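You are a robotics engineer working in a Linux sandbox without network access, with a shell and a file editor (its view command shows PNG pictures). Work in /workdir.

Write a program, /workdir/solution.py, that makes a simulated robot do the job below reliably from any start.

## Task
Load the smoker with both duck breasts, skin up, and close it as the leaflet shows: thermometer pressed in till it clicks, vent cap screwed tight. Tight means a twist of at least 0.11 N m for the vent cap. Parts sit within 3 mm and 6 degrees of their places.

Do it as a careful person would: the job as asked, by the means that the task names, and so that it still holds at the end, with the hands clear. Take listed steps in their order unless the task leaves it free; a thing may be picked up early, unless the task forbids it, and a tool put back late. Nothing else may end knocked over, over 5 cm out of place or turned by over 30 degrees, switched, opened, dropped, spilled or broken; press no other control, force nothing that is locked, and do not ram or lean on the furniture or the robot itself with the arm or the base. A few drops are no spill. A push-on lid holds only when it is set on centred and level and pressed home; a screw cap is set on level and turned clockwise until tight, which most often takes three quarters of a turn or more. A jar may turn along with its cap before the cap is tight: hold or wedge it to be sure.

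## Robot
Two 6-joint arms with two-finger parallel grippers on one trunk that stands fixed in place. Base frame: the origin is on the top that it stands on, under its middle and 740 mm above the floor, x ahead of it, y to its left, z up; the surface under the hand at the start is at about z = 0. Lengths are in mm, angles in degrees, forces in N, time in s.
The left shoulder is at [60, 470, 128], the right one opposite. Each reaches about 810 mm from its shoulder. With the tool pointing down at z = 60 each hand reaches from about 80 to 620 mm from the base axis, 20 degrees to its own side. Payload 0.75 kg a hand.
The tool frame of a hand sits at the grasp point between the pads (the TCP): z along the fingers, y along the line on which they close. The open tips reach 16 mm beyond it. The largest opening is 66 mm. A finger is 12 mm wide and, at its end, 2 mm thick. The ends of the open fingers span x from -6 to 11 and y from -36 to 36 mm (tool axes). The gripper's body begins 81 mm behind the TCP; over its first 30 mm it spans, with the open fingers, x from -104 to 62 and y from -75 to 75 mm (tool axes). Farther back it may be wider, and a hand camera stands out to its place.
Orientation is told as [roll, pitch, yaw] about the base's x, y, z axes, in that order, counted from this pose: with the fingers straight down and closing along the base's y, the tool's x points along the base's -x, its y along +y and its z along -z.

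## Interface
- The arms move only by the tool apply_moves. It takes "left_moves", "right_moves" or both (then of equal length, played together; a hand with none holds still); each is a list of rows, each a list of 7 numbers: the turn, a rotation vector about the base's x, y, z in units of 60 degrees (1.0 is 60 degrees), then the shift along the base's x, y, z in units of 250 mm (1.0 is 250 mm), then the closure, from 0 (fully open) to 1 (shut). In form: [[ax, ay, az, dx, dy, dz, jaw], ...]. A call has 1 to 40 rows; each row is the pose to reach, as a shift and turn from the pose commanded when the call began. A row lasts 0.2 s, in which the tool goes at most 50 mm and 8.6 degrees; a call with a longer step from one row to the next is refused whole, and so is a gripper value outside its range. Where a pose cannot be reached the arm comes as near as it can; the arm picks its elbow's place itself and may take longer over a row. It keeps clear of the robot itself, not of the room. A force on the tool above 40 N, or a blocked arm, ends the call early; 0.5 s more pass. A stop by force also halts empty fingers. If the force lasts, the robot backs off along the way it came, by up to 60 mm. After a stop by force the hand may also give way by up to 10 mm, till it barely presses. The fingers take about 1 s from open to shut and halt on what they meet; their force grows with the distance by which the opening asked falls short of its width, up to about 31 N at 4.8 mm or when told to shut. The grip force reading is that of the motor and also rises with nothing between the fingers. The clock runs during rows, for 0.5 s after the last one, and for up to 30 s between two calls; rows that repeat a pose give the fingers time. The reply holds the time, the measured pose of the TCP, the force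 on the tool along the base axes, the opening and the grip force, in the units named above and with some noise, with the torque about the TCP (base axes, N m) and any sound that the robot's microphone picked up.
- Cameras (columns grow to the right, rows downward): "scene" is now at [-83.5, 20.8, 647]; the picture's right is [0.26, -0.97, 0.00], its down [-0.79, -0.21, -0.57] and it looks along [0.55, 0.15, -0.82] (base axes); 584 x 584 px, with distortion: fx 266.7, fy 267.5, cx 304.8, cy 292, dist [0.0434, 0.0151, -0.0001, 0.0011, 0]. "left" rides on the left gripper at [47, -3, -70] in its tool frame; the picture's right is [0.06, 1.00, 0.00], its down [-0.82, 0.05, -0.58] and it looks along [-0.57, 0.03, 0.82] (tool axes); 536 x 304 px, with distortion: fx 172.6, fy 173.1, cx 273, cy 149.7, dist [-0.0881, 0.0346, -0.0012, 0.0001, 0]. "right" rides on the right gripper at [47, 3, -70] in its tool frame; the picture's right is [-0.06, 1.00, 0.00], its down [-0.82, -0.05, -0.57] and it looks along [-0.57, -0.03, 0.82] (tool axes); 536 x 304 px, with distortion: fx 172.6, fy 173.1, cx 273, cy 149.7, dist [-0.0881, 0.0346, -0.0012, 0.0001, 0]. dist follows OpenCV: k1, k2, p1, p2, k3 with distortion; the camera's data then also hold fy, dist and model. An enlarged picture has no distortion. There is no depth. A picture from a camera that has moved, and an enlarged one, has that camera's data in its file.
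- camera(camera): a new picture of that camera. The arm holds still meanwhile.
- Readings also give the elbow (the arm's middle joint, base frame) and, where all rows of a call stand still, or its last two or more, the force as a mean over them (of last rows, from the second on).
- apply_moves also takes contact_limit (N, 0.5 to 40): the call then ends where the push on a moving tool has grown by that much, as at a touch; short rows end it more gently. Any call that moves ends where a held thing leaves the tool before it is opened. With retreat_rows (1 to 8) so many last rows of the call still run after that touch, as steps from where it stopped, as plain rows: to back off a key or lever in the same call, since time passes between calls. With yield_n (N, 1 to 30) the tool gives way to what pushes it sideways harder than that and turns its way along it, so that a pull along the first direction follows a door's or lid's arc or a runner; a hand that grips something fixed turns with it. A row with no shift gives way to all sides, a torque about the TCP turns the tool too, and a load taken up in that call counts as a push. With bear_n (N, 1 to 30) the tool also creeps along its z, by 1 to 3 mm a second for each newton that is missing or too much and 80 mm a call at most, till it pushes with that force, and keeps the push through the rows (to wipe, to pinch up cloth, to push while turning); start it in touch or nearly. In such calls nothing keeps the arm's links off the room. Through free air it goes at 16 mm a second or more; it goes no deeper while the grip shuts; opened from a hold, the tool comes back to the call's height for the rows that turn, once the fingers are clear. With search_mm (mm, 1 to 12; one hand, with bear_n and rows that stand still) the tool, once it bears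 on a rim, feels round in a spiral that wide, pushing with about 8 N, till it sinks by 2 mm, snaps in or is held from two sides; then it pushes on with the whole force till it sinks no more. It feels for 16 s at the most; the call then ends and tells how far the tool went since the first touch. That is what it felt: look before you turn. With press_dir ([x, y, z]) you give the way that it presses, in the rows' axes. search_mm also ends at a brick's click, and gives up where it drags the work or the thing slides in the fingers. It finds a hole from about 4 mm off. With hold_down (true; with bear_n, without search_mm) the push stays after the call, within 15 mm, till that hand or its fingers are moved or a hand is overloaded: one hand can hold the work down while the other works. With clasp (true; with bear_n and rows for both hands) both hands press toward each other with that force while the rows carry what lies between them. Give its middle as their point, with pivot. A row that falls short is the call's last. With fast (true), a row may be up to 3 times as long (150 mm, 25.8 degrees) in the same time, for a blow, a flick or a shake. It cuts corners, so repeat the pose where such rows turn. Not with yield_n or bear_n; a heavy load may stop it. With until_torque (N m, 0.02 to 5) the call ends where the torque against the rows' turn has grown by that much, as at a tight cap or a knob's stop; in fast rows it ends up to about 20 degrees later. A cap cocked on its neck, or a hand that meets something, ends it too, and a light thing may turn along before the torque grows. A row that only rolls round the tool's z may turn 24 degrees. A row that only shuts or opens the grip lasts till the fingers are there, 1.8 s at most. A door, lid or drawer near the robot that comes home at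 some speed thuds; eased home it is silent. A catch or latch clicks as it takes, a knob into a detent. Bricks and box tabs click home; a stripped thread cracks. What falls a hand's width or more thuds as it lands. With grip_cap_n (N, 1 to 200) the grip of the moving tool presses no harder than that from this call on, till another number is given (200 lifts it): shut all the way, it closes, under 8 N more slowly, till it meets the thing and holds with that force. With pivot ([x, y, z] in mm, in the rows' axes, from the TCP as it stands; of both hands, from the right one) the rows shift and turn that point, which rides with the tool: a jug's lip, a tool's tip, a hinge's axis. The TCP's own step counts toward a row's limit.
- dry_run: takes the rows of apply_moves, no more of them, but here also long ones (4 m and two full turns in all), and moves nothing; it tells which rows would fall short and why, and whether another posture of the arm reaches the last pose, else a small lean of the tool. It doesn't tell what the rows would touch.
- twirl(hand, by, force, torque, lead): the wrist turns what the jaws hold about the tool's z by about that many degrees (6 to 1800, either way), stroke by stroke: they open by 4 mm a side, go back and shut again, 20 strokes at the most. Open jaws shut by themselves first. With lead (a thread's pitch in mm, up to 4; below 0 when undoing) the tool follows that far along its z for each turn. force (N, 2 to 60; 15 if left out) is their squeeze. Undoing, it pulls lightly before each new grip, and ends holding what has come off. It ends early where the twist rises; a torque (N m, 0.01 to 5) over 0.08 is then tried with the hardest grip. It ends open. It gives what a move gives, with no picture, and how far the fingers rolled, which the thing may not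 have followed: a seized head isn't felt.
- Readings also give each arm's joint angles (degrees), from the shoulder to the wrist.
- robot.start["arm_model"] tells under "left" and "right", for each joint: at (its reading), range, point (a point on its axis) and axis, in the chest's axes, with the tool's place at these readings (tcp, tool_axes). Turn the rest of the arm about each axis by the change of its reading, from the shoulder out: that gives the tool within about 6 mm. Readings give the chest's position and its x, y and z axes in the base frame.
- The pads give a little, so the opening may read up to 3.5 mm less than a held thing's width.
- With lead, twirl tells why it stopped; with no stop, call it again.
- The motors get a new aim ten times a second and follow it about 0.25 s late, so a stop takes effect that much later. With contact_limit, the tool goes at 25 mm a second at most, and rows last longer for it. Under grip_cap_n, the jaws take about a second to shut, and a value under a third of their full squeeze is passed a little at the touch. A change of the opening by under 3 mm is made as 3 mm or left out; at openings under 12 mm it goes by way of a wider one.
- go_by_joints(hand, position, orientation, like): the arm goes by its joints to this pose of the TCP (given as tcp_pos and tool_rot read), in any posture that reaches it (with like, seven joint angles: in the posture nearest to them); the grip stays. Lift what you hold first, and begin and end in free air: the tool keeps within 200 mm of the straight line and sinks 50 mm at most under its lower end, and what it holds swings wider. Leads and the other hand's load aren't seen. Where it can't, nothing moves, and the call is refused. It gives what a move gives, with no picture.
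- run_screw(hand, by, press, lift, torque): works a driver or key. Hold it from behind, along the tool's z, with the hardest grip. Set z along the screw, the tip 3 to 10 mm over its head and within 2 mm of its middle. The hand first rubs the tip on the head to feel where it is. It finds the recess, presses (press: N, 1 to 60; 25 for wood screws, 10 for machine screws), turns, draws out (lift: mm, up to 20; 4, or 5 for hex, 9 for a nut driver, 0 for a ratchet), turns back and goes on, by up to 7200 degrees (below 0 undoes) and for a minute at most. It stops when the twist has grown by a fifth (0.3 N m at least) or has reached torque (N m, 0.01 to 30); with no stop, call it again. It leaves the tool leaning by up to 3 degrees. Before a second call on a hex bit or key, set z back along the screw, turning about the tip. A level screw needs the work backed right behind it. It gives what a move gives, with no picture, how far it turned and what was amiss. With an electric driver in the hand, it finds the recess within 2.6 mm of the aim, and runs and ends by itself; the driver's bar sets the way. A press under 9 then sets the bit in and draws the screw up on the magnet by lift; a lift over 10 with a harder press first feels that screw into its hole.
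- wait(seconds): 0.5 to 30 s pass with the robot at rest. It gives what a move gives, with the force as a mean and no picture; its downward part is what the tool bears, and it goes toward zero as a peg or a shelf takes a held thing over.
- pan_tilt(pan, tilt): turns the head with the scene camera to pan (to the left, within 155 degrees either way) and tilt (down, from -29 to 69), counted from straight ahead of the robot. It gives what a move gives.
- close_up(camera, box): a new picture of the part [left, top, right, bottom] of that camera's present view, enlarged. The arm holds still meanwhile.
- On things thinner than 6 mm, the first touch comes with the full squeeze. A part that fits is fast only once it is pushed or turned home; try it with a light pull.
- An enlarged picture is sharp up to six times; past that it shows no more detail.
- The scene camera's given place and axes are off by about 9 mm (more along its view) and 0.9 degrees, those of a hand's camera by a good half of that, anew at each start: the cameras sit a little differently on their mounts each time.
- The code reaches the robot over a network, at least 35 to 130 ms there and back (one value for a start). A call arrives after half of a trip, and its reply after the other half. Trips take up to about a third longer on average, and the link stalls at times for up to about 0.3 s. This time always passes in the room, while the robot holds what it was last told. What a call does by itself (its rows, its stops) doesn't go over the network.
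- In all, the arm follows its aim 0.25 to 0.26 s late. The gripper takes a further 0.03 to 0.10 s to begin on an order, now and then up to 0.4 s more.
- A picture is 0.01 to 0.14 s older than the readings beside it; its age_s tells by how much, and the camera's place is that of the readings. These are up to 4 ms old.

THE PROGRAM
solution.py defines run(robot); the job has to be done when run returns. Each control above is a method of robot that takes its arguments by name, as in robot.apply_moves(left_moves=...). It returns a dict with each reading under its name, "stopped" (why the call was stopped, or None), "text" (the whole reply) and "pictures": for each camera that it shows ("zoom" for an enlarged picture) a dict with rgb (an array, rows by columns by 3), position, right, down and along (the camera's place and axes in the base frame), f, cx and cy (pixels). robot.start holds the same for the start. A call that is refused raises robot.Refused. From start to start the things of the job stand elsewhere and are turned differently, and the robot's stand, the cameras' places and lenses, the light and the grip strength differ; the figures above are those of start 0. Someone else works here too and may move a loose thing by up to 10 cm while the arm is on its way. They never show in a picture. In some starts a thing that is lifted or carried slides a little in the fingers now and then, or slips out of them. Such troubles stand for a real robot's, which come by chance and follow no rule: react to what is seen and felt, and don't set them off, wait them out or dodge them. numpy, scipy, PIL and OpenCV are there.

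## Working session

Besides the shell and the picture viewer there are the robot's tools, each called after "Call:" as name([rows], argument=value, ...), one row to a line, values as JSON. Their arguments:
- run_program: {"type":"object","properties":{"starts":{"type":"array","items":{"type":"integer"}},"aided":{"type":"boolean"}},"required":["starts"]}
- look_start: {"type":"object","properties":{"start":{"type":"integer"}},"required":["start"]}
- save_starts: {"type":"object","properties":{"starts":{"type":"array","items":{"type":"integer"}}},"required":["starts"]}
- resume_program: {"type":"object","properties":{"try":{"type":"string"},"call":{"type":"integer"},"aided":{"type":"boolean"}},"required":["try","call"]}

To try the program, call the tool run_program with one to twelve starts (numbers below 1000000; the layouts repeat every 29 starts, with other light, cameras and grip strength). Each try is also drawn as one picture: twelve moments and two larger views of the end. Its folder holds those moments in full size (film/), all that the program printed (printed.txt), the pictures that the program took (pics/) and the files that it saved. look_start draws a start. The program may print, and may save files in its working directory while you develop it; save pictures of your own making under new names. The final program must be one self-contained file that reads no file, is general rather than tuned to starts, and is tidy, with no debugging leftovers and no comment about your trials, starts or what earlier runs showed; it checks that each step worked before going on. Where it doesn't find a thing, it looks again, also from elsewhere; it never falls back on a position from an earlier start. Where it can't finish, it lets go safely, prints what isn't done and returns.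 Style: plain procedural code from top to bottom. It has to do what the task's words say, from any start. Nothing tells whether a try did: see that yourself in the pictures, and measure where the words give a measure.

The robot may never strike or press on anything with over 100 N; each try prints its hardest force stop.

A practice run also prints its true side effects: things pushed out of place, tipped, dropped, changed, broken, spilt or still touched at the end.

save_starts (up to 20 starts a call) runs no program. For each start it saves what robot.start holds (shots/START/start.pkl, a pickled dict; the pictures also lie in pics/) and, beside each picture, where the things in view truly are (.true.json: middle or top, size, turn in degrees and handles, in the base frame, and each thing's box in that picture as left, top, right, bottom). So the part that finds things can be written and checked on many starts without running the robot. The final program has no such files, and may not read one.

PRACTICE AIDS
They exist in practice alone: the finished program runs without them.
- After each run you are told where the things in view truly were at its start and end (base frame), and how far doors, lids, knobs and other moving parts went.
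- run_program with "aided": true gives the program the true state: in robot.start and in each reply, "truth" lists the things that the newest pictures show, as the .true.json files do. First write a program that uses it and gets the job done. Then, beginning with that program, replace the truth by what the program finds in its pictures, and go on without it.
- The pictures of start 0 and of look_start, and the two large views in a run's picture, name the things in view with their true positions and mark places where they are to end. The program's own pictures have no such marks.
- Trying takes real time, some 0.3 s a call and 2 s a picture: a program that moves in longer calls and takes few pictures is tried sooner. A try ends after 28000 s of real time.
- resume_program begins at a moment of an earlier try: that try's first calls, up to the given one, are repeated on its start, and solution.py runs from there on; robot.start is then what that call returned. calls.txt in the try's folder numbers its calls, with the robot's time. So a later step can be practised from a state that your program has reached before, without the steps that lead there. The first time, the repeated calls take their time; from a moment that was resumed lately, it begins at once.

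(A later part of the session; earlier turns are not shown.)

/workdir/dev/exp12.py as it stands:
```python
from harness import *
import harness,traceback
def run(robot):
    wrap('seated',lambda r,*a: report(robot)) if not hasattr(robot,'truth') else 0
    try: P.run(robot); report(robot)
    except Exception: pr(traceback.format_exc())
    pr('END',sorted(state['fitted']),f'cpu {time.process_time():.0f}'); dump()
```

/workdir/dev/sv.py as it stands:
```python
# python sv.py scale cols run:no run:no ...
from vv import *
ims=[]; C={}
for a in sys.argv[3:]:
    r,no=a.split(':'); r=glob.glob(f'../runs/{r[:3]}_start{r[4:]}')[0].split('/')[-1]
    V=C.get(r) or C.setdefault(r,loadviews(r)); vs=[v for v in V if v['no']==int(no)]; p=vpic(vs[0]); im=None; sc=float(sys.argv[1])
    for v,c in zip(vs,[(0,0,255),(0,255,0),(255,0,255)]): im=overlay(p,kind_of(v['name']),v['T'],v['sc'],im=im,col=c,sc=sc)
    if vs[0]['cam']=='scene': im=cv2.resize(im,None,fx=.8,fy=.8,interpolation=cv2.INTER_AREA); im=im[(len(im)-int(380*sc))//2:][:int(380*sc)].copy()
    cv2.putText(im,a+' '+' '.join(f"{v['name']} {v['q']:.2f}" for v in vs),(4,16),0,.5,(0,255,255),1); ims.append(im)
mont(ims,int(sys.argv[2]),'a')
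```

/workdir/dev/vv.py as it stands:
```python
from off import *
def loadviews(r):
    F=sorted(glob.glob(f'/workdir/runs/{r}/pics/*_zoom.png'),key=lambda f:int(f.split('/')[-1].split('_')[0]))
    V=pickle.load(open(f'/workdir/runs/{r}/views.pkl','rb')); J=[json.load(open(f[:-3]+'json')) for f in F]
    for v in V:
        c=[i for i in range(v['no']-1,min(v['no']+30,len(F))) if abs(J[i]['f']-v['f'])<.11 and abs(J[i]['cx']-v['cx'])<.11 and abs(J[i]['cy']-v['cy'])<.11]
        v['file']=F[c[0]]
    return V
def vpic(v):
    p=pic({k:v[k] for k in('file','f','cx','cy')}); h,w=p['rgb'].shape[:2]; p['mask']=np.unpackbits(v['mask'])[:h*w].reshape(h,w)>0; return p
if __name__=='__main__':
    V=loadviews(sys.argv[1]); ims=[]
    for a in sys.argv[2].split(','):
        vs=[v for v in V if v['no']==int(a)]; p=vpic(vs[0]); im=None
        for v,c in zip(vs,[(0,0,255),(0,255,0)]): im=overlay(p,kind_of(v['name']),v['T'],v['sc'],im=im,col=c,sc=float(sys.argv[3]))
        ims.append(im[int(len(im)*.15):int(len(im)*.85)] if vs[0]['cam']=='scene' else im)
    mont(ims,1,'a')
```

```bash
cd /workdir/dev; sed -n '/^\[11[7-9][0-9]\]/p' ../runs/024_start176/log.txt | tail -n +5| cut -c1-130 | head -22; python sv.py 1 3 024_187:110 024_187:111 024_187:112 024_176:73 024_176:75 024_176:59 024_176:508 024_176:510 024_176:511
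```

```text
[1174]   see#507 r thermometer ok q0.67 n73 m0.3 d -0.1 0.0 0.1 0.1 0.0 0.0
[1176]   see#508 r thermometer ok q0.51 n64 m0.9 d 0.0 -0.5 -0.5 -0.2 -0.0 -0.0
[1176] CLOSE_IN thermometer right True cpu 218
[1178]   jaw r 0 -> 3.9 F26.9 moved -0.3 -0.0 -0.6
[1180]   see#509 r thermometer none q0.49 n22 m0.8 d 0.2 0.5 -0.2 -0.9 -0.3 0.1
[1180] TAKE thermometer right True cpu 218
[1180] PLAN thermometer right hand lean 164 260.0 0.0 260.0 150
[1186]   see#510 r thermometer none q0.56 n16 m0.5 d 0.3 0.1 -0.1 -0.2 0.7 0.0
[1186]   see#511 s thermometer ok q0.71 n110 m1.3 d 3.2 0.6 -0.6 -1.2 -0.0 0.1
[1192]   jaw l 66 -> 66.1 F0.1 moved 0.4 -1.1 0.1
[1192]   see#512 l thermometer none q0.51 n22 m1.0 d -1.6 3.4 -0.1 0.2 0.2 -0.1
[1192] CLOSE_IN thermometer left False cpu 219
[1194]   jaw l 66 -> 66.1 F0.1 moved -0.0 -0.2 0.4
[1195] TAKE thermometer left False cpu 219
[1195] HAND_OVER thermometer False cpu 219
```

View /workdir/view/a.png

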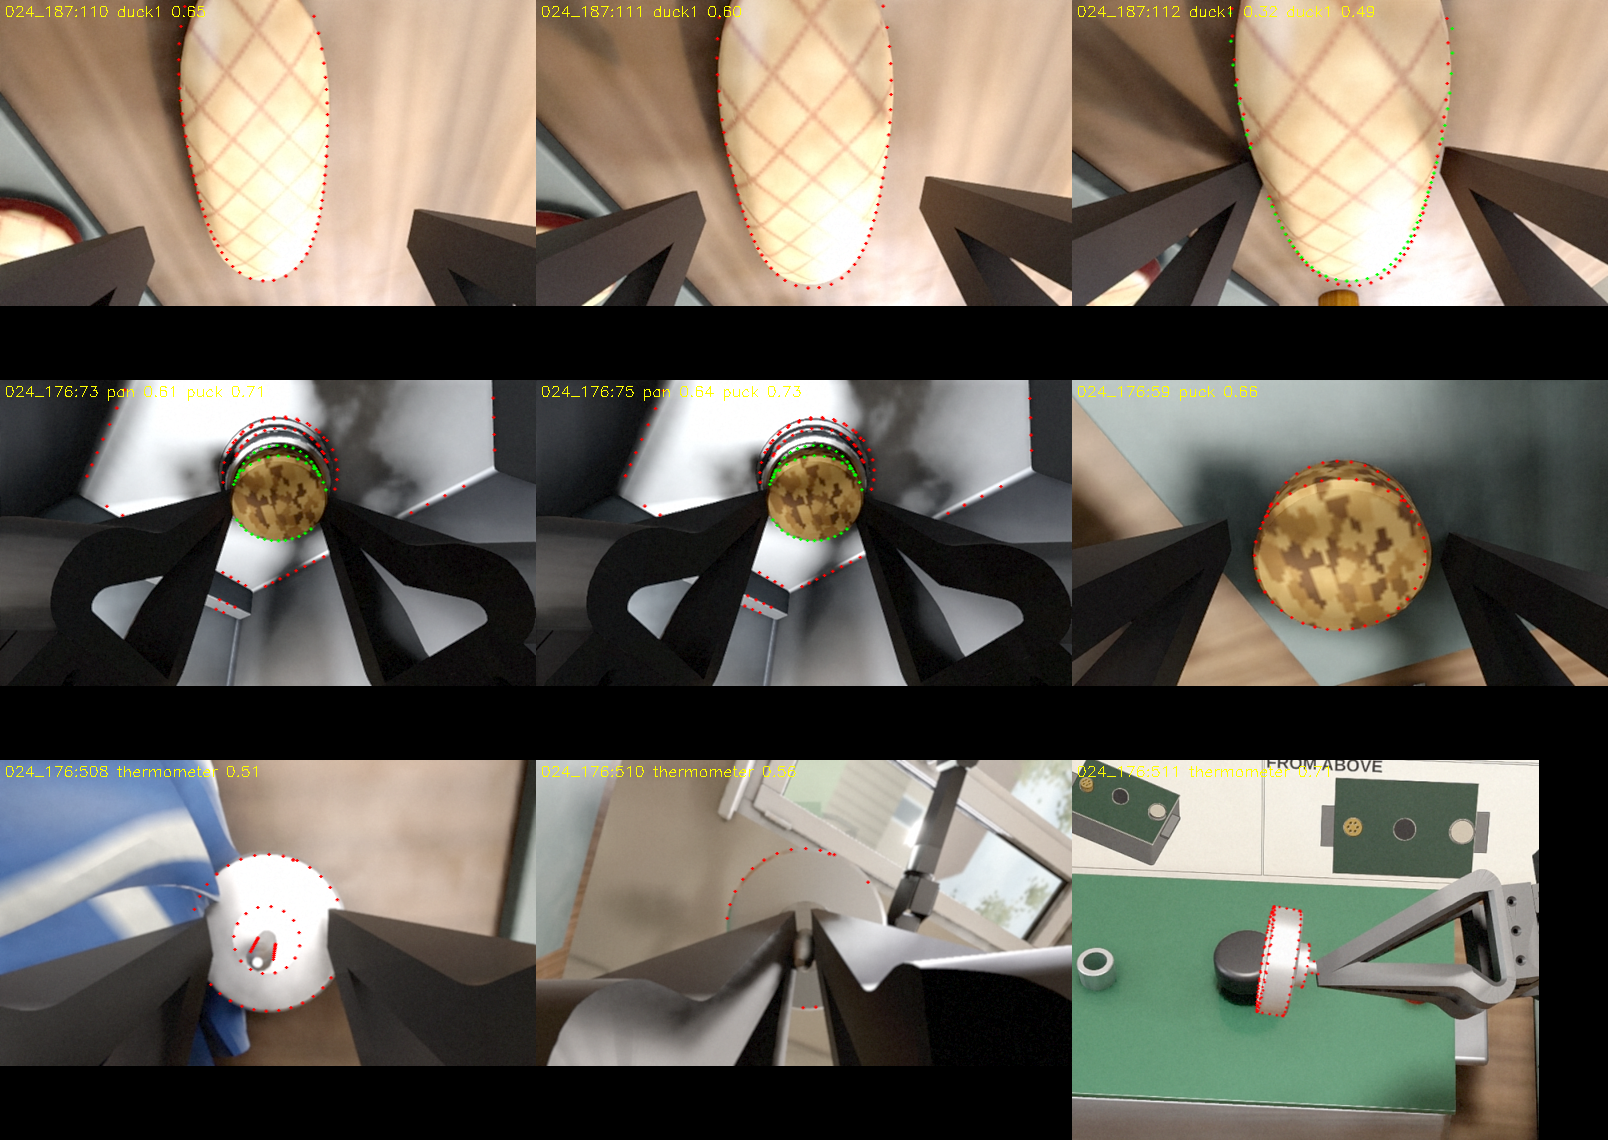

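```bash
cd /workdir; ls dev dev/src; wc -l dev/src/*; cat dev/build.sh; cat solution.py
```

```text
dev:
__pycache__
a1.py
a2.py
allv.pkl
armerr.pkl
base0.py
build.sh
d_pan.py
d_sec.py
d_tray.py
dims.py
exp1.py
exp10.py
exp11.py
exp12.py
exp2.py
exp3.py
exp4.py
exp5.py
exp6.py
exp7.py
exp8.py
exp9.py
fit0.py
harness.py
ins.py
lg.py
m_arm.py
m_fing.py
m_pan.py
m_pan2.py
m_pan3.py
m_parts.py
mock.py
mock2.py
mont.py
off.py
ov.py
prog.py
src
src_v1
sur.py
sv.py
t1.py
t10.py
t2.py
t3.py
t4.py
t5.py
t6.py
t7.py
t8.py
t9.py
t_col.py
t_det.py
t_det2.py
t_ekf.py
t_ins.py
t_plan.py
v1.py
v2.py
v_ims.py
v_mask.py
vv.py

dev/src:
10_base.py
20_shapes.py
30_belief.py
40_fit.py
45_find.py
50_move.py
60_plan.py
65_search.py
70_act.py
80_close.py
90_run.py
   94 dev/src/10_base.py
  158 dev/src/20_shapes.py
  145 dev/src/30_belief.py
  191 dev/src/40_fit.py
  170 dev/src/45_find.py
  137 dev/src/50_move.py
  228 dev/src/60_plan.py
  123 dev/src/65_search.py
  198 dev/src/70_act.py
   92 dev/src/80_close.py
   73 dev/src/90_run.py
 1609 total
#!/bin/bash
cd /workdir/dev; cat src/*.py > prog.py
import sys; sys.path.insert(0,'/workdir/dev')
from exp12 import run
```

```bash
cd /workdir/dev; cat src/10_base.py src/20_shapes.py src/30_belief.py
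```

```text
"""Loads the stovetop smoker and closes it in the order that its leaflet shows.

Parts are found by fitting their edges to the pictures. One Kalman filter holds the parts' poses
together with the errors of the arms and cameras, so every picture also calibrates the robot.
Lengths are in mm, angles in degrees, poses are 4 x 4 matrices.
"""
import itertools

import cv2
import numpy as np

HANDS = ('left', 'right')
PARTS = ('pan', 'cup', 'puck', 'tray', 'rack', 'duck1', 'duck2', 'lid', 'thermometer', 'cap')
state = {}
inv, norm = np.linalg.inv, np.linalg.norm


# ---------------------------------------------------------------- poses

def turn(x=0.0, y=0.0, z=0.0):
    T = np.eye(4)
    T[:3, :3] = cv2.Rodrigues(np.radians([x, y, z]))[0]
    return T


def shift(x=0.0, y=0.0, z=0.0):
    T = np.eye(4)
    T[:3, 3] = x, y, z
    return T


def twist(d):
    return shift(*d[:3]) @ turn(*d[3:])


def untwist(T):
    return np.r_[T[:3, 3], np.degrees(cv2.Rodrigues(T[:3, :3])[0].ravel())]


def apart(A, B):
    """The distance and the angle between two poses."""
    d = untwist(inv(A) @ B)
    return norm(d[:3]), norm(d[3:])


def carry(T, points):
    return points @ T[:3, :3].T + T[:3, 3]


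def unit(v):
    return v / (norm(v, axis=-1, keepdims=True) + 1e-9)


def tilt_of(T):
    return np.degrees(np.arccos(np.clip(T[2, 2], -1, 1)))


def yaw_of(T):
    return np.degrees(np.arctan2(T[1, 0] - T[0, 1], T[0, 0] + T[1, 1]))


DOWN = np.diag([-1.0, 1.0, -1.0, 1.0])


# ---------------------------------------------------------------- arms

SHOULDER = {'left': np.array([60.0, 470.0, 128.0]), 'right': np.array([60.0, -470.0, 128.0])}
UPPER_ARM, FOREARM, HAND, ELBOW_BEND = 305.9, 300.0, 199.8, 11.3


def links(hand, q):
    """Poses of the elbow, the wrist and the tool."""
    elbow = shift(*SHOULDER[hand]) @ turn(z=q[0]) @ turn(y=q[1] + ELBOW_BEND) @ shift(z=UPPER_ARM)
    wrist = elbow @ turn(y=q[2] - ELBOW_BEND) @ shift(z=FOREARM) @ turn(z=q[3])
    return elbow, wrist, wrist @ turn(y=q[4]) @ turn(z=q[5]) @ shift(z=HAND)


def joints(hand, T):
    w = T[:3, 3] - HAND * T[:3, 2] - SHOULDER[hand]
    span = np.clip(norm(w), 50, UPPER_ARM + FOREARM - 0.01)
    base = np.degrees(np.arctan2(w[1], w[0]))
    upper = np.degrees(np.arctan2(np.hypot(w[0], w[1]), w[2])
                       - np.arccos((UPPER_ARM ** 2 + span ** 2 - FOREARM ** 2) / (2 * UPPER_ARM * span)))
    bend = 180 - np.degrees(np.arccos((UPPER_ARM ** 2 + FOREARM ** 2 - span ** 2) / (2 * UPPER_ARM * FOREARM)))
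    M = (turn(z=base) @ turn(y=upper + bend)).T @ T
    wrist = np.degrees([np.arctan2(M[1, 2], M[0, 2]), np.arccos(np.clip(M[2, 2], -1, 1)), np.arctan2(M[2, 1], -M[2, 0])])
    return np.r_[base, upper - ELBOW_BEND, bend + ELBOW_BEND, wrist]


def read_pose(reply, hand):
    roll, pitch, yaw = reply[hand + '_tool_rot']
    return shift(*reply[hand + '_tcp_pos']) @ turn(z=yaw) @ turn(y=pitch) @ turn(x=roll) @ DOWN


# ---------------------------------------------------------------- shapes
# A part's frame lies in the middle of its foot. A solid is (round, x, y, a, b, bottom, top, wall).
# An edge sample is a point, its direction and a radius: with a radius it is a rod's outline.

def block(a, b, bottom, top, wall=0.0, x=0.0, y=0.0):
    return False, x, y, a, b, bottom, top, wall


def drum(r, bottom, top, wall=0.0, x=0.0, b=None):
    return True, x, 0.0, r, b or r, bottom, top, wall


def line(a, b, count, radius=0.0):
    a, b = np.array(a, float), np.array(b, float)
    t = (np.arange(count)[:, None] + 0.5) / count
    return np.c_[a + t * (b - a), np.tile(unit(b - a), (count, 1)), np.full(count, radius)]


def rod(a, b, count, radius):
    return np.vstack([line(a, b, count, radius), line(b, a, count, radius)])


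def oval(a, z, count=36, x=0.0, b=None, power=2.0, radius=0.0):
    b = b or a
    t = np.linspace(0, 2 * np.pi, 721)
    curve = np.c_[np.cos(t), np.sin(t)]
    curve = curve / (abs(curve) ** power).sum(1, keepdims=True) ** (1 / power) * [a, b]
    length = np.r_[0, np.cumsum(norm(np.diff(curve, axis=0), axis=1))]
    i = np.searchsorted(length, (np.arange(count) + 0.5) / count * length[-1])
    return np.c_[curve[i] + [x, 0], np.full(count, z), unit(curve[i + 1] - curve[i - 1]), np.zeros(count), np.full(count, radius)]


def frame(a, b, z, radius=0.0, corner=10.0):
    sides = [line((s * (corner - a), -s * b, z), (s * (a - corner), -s * b, z), 18, radius) for s in (1, -1)]
    ends = [line((s * a, s * (corner - b), z), (s * a, s * (b - corner), z), 14, radius) for s in (1, -1)]
    return np.vstack(sides + ends)


def bead(a, b, top, radius):
    return np.vstack([frame(a - radius, b - radius, top - radius, s * radius) for s in (1, -1)])


def upright(r, bottom, top, count=4, x=0.0, y=0.0):
    return rod((x, y, bottom), (x, y, top), count, r)


VENT, GROMMET = -88.3, 98.5
SOLIDS = {
    'pan': [block(119.8, 82.3, 0, 92.8, 2.4), block(118, 80, 0, 4), drum(33, 4, 9, 4.2),
            *[block(8.4, 79, 4, 30.2, x=s * 108.8) for s in (1, -1)],
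            *[block(11, 35, 73, 79.3, x=s * 131) for s in (1, -1)]],
    'cup': [drum(28, 0, 15.5, 3.2), drum(26, 0, 5)],
    'puck': [drum(23.4, 0, 19)],
    'tray': [block(112.8, 75.1, 0, 11.5, 2.2), block(112, 74, 0, 3), drum(8.8, 3, 20)],
    'rack': [block(5, 22, 46, 56)],
    'duck': [drum(25, 0, 20, b=58), drum(15, 20, 26, b=45)],
    'lid': [block(120, 82.5, 7, 10.7), block(116, 78.5, 0, 7), drum(18.3, 21.5, 36), drum(9, 10, 22), drum(10.5, 10, 25, 3.7, VENT),
            drum(10, 10, 16, 7, GROMMET)],
    'cap': [drum(15.8, 0, 16.7)],
    'thermometer': [drum(22, 39, 49.7), drum(9, 33, 39), drum(2.4, 2, 33)],
    'holder': [drum(13, 0, 34)],
}
EDGES = {
    'pan': [bead(120, 82.5, 94, 1.3), frame(120, 82.5, 0), frame(100.4, 79.6, 4),
            oval(28.8, 4), oval(28.8, 8), oval(33, 4), oval(33, 10.5),
            *[line((s * x, -60, 30.2), (s * x, 60, 30.2), 14) for s in (1, -1) for x in (100.2, 116.7)],
            *[line((s * 142, -26, 79.3), (s * 142, 26, 79.3), 8) for s in (1, -1)]],
    'cup': [oval(28, 15.7), oval(24.5, 14.9), oval(24.5, 5), oval(28, 0), upright(28, 1, 15)],
    'puck': [oval(23.4, 19), oval(23.4, 0), upright(23.4, 1, 18)],
    'tray': [bead(113, 75.3, 12.8, 1.3), frame(109.7, 72, 3.5), frame(112.6, 74.9, 0),
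             oval(7.8, 20, 20, radius=1), oval(8.8, 3, 20), upright(8.8, 4, 19)],
    'rack': [bead(101.4, 65.6, 25.3, 2), rod((0, -20, 51.3), (0, 20, 51.3), 12, 5.7),
             *[rod((x, -55, 23.3), (x, 55, 23.3), 4, 1.3) for x in (np.arange(10) - 4.5) * 18.2],
             *[upright(2, 2, 19, 3, x, y) for x in (-99, 99) for y in (-55, 55)]],
    'duck': [oval(17.5, 12, 64, b=51, power=2.3, radius=10)],
    'lid': [frame(120, 82.5, 10.7), frame(120, 82.5, 7), oval(16.5, 35.3, 28, radius=2), oval(18.5, 21.8, 28), upright(18.5, 23, 34),
            oval(10.6, 25, 16, VENT), oval(6.7, 25.3, 16, VENT), oval(10.6, 10.7, 16, VENT),
            oval(10.1, 17, 16, GROMMET), oval(2.7, 16, 10, GROMMET), oval(10, 10.7, 16, GROMMET)],
    'cap': [oval(15.8, 16.7), oval(15.8, 0), upright(15.8, 1, 15)],
    'thermometer': [oval(22, 49.7), oval(22, 39), oval(19.8, 50), upright(22, 40, 49, 3), oval(9, 33, 16), upright(2.45, 6, 31, 10)],
    'holder': [oval(13, 34, 24), oval(13, 0, 24), upright(13, 2, 32, 8)],
}
EDGES = {kind: np.vstack(pieces) for kind, pieces in EDGES.items()}


def kind_of(name):
    return name.rstrip('12')


def finger_edges(width):
    pairs = (((7, 0, 16.3), (-1.3, 0, 16), 6), ((7.3, 1.6, 16.3), (12.9, 13.4, -10.9), 14), ((-2.4, 0, 15.9), (-17.2, 4.1, -24.9), 14))
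    return np.vstack([line(*[(x, s * (width / 2 + y), z) for x, y, z in (a, b)], count) for s in (1, -1) for a, b, count in pairs])


FINGER = np.array([(8.1, 0, 16.3), (-2.4, 0, 16), (7.3, 1.6, 16.3), (-2.4, 1.6, 16), (12.9, 13.4, -11), (-11, 13.4, -11),
                   (20, 22, -50), (-26, 22, -50), (20, 6, -50), (-26, 6.6, -50), (18, 24, -64), (18, 6, -64)])
CARRIAGE = np.array([(30, 12, -45), (30, 60, -45), (0, 25, -55), (0, 60, -55)])


def fingers(width, shape=FINGER):
    return [(shape + [0, width / 2, 0]) * [1, s, 1] for s in (1, -1)]


GRIPPER = [block(30, 75, -112, -81), block(26, 23, -140, -81, x=-80), block(10, 10, -92, -66, x=53), block(36, 32, -200, -112)]
BALL = unit(np.array([p for p in itertools.product((-1.0, 0.0, 1.0), repeat=3) if any(p)]))


def corners(solid):
    _, x, y, a, b, bottom, top, _ = solid
    return np.array(list(itertools.product((x - a, x + a), (y - b, y + b), (bottom, top))))


def distance(solids, points):
    """How far points are from the solids; below zero inside them."""
    least = np.full(len(points), np.inf)
    for is_round, x, y, a, b, bottom, top, wall in solids:
        flat = abs(points[:, :2] - [x, y])
        side = (norm(flat / [a, b], axis=1) - 1) * min(a, b) if is_round else (flat - [a, b]).max(1)
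        side = np.maximum(side, -side - wall) if wall else side
        least = np.minimum(least, np.maximum(side, np.maximum(bottom - points[:, 2], points[:, 2] - top)))
    return least


def passage(is_round, a, b, start, ray):
    """Where rays enter and leave an upright prism of endless height, as fractions of their length."""
    o, d = start[:2] / [a, b], ray[:, :2] / [a, b]
    if is_round:
        square = (d * d).sum(1) + 1e-12
        middle = -(d @ o) / square
        half = np.sqrt(np.maximum(middle ** 2 - (o @ o - 1) / square, 0))
        return middle - half, middle + half
    near, far = (-np.sign(d + 1e-12) - o) / (d + 1e-12), (np.sign(d + 1e-12) - o) / (d + 1e-12)
    return near.max(1), far.min(1)


def hidden(solids, eye, points):
    """Which points the solids hide from the eye."""
    ray = points - eye
    depth = np.zeros(len(points))
    for is_round, x, y, a, b, bottom, top, wall in solids:
        start = eye - [x, y, 0]
        levels = (np.array([[bottom + 0.3], [top - 0.3]]) - eye[2]) / (ray[:, 2] + 1e-9)
        low, high = np.maximum(levels.min(0), 0), np.minimum(levels.max(0), 1)
        for sign, inset in ((1, 0.3), (-1, wall - 0.3))[:2 if wall else 1]:
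            enter, leave = passage(is_round, a - inset, b - inset, start, ray)
            depth += sign * np.maximum(np.minimum(leave, high) - np.maximum(enter, low), 0)
    return depth * norm(ray, axis=1) > 0.6


def outline(edges, eye):
    """The points and directions of edge samples as seen from the eye."""
    points, along, radius = edges[:, :3], edges[:, 3:6], edges[:, 6:]
    back = eye - points
    back = back - along * (back * along).sum(1, keepdims=True)
    lean = np.clip(abs(radius) / norm(back, axis=1, keepdims=True), 0, 1)
    return points + radius * np.sqrt(1 - lean ** 2) * unit(np.cross(along, back)) + abs(radius) * lean * unit(back), along


# ---------------------------------------------------------------- belief
# An arm's errors are its joints' offsets, their play, their sag under its own weight, their sag under
# a load and its base's place.

PLAY = np.array([0.25, 0.15, 0.2, 0.25, 0.25, 0.15])
PLAY_TRAVEL = np.array([1.5, 8.0, 8.0, 1.5, 2.0, 2.0])
SPREAD = {**{hand: np.r_[0.9, 0.9, 0.9, 2.2, 2.2, 2.2, PLAY, 0.5, 0.5, 0.4, 0.4, 0.0, 1.5, 1.5, 1.0] for hand in HANDS},
          **{hand + ' camera': np.r_[4.5, 4.5, 4.5, 0.4, 0.4, 0.4] for hand in HANDS},
          'scene camera': np.r_[5.0, 5.0, 10.0, 0.7, 0.7, 0.7],
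          **{name: np.ones(6) for name in PARTS}}
ENDS = np.cumsum([len(spread) for spread in SPREAD.values()])
SLOT = {name: np.arange(end - len(spread), end) for (name, spread), end in zip(SPREAD.items(), ENDS)}
FIT_NOISE = np.array([0.25, 0.25, 0.3, 0.15, 0.15, 0.1])


def camera_pose(picture):
    T = shift(*picture['position'])
    u, _, v = np.linalg.svd(np.array([picture['right'], picture['down'], picture['along']]).T)
    T[:3, :3] = u @ v
    return T


def begin(robot):
    start = robot.start
    state.clear()
    state.update(robot=robot, reply=start, lens=start['pictures'], head=camera_pose(start['pictures']['scene']),
                 errors=np.zeros(ENDS[-1]), cover=np.diag(np.concatenate(list(SPREAD.values())) ** 2),
                 poses={}, parent={}, fitted=set(), fixtures={}, heard=[], random=np.random.default_rng(0),
                 drive={hand: dict(jaw=0.0, weight=0.0, emptied=False, rub=np.ones(6)) for hand in HANDS},
                 q={hand: joints(hand, read_pose(start, hand)) for hand in HANDS},
                 mount={hand: inv(read_pose(start, hand)) @ camera_pose(start['pictures'][hand]) for hand in HANDS})


def joint_errors(hand, q, errors):
    e = errors[SLOT[hand]]
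    elbow, wrist, tool = links(hand, q)
    outward = np.array([np.cos(np.radians(q[0])), np.sin(np.radians(q[0])), 0])
    weight = np.cross(tool[:3, 2], [0, 0, -1])
    wrist_levers = [weight @ wrist[:3, 2], weight @ wrist[:3, 1]]
    reaches = [(a[:3, 3] - b) @ outward / 300 for a, b in ((wrist, SHOULDER[hand]), (tool, SHOULDER[hand]), (tool, elbow[:3, 3]))]
    sag = e[12:16] * [reaches[0] - 1.3, reaches[2] - 1, *wrist_levers] + e[16] * np.r_[reaches[1:], 2 * np.array(wrist_levers)]
    return e[:6] + e[6:12] + np.r_[0, sag, 0]


def where(name, errors=None):
    """The believed true pose of a hand, a camera or a part."""
    errors = state['errors'] if errors is None else errors
    e = errors[SLOT[name]]
    if name in HANDS:
        q = state['q'][name]
        return shift(*e[17:]) @ links(name, q + joint_errors(name, q, errors))[2]
    if name == 'scene camera':
        return state['head'] @ twist(e)
    if name.endswith('camera'):
        hand = name.split()[0]
        return where(hand, errors) @ state['mount'][hand] @ twist(e)
    own = state['poses'][name] @ twist(e)
    return where(state['parent'][name], errors) @ own if state['parent'][name] else own


def holder(name):
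    return state['parent'].get(name) if state['parent'].get(name) in HANDS else None


def load_of(hand):
    return [name for name in state['poses'] if holder(name) == hand]


def lineage(name):
    """A thing and all that carries it."""
    parent = name.split()[0] if name.endswith('camera') else state['parent'].get(name)
    return {name} | (lineage(parent) if parent in SLOT else set())


def forget(slots):
    state['errors'][slots] = state['cover'][slots] = state['cover'][:, slots] = 0


def loosen(name, spread):
    """Trust a part's pose less: along its carrier's axes, and about the fingertips if it is held."""
    own = state['poses'][name]
    pivot = shift(z=8) if holder(name) else shift(*own[:3, 3])
    root = np.array([untwist(inv(own) @ pivot @ twist(d) @ inv(pivot) @ own) for d in np.diag(spread) / 100]).T * 100
    state['cover'][np.ix_(SLOT[name], SLOT[name])] += root @ root.T


def set_part(name, T, spread, parent=None):
    """Believe anew that a part is at T: in a hand, on another part or loose."""
    if holder(name):
        expect_load(holder(name), 0.0)
    state['poses'][name] = inv(where(parent)) @ T if parent else T
    state['parent'][name] = parent
    forget(SLOT[name])
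    loosen(name, spread)


def expect_load(hand, weight):
    slot = SLOT[hand][16]
    forget(slot)
    state['errors'][slot], state['cover'][slot, slot], state['drive'][hand]['weight'] = 0.04 * weight, (0.024 * weight) ** 2, weight


def note_joints(hand, q):
    keep = np.exp(-abs(q - state['q'][hand]) / PLAY_TRAVEL)
    i = SLOT[hand][6:12]
    state['q'][hand] = q
    state['errors'][i] *= keep
    state['cover'][i] *= keep[:, None]
    state['cover'][:, i] *= keep
    state['cover'][i, i] += (1 - keep ** 2) * PLAY ** 2


def relation(viewer, name):
    """The pose of one thing in the frame of another, and its derivative by the errors."""
    T = inv(where(viewer)) @ where(name)
    slope = np.zeros((6, ENDS[-1]))
    for key in lineage(viewer) ^ lineage(name):
        for i in SLOT[key]:
            errors = state['errors'].copy()
            errors[i] += 0.1
            slope[:, i] = untwist(inv(T) @ inv(where(viewer, errors)) @ where(name, errors)) / 0.1
    return T, slope


def learn(slope, root, change, precision):
    """Take in a fit, which is told in units of its prior's spread (root)."""
    gain = state['cover'] @ slope.T @ inv(root).T
    state['errors'] += gain @ change
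    state['cover'] -= gain @ (np.eye(6) - inv(precision)) @ gain.T
    for name in state['poses']:
        state['poses'][name] = state['poses'][name] @ twist(state['errors'][SLOT[name]])
        state['errors'][SLOT[name]] = 0


def assume_level(name, carrier, z):
    """Believe that a part rests level at this height on its carrier."""
    T, slope = relation(carrier, name)
    root = np.linalg.cholesky(slope @ state['cover'] @ slope.T + np.eye(6) * 1e-3)
    spread = np.array([1e3, 1e3, 0.4, 0.25, 0.25, 1e3])
    miss = untwist(inv(T) @ shift(*T[:2, 3], z) @ turn(z=yaw_of(T))) / spread
    weight = root / spread[:, None]
    precision = np.eye(6) + weight.T @ weight
    learn(slope, root, np.linalg.solve(precision, weight.T @ miss), precision)
```

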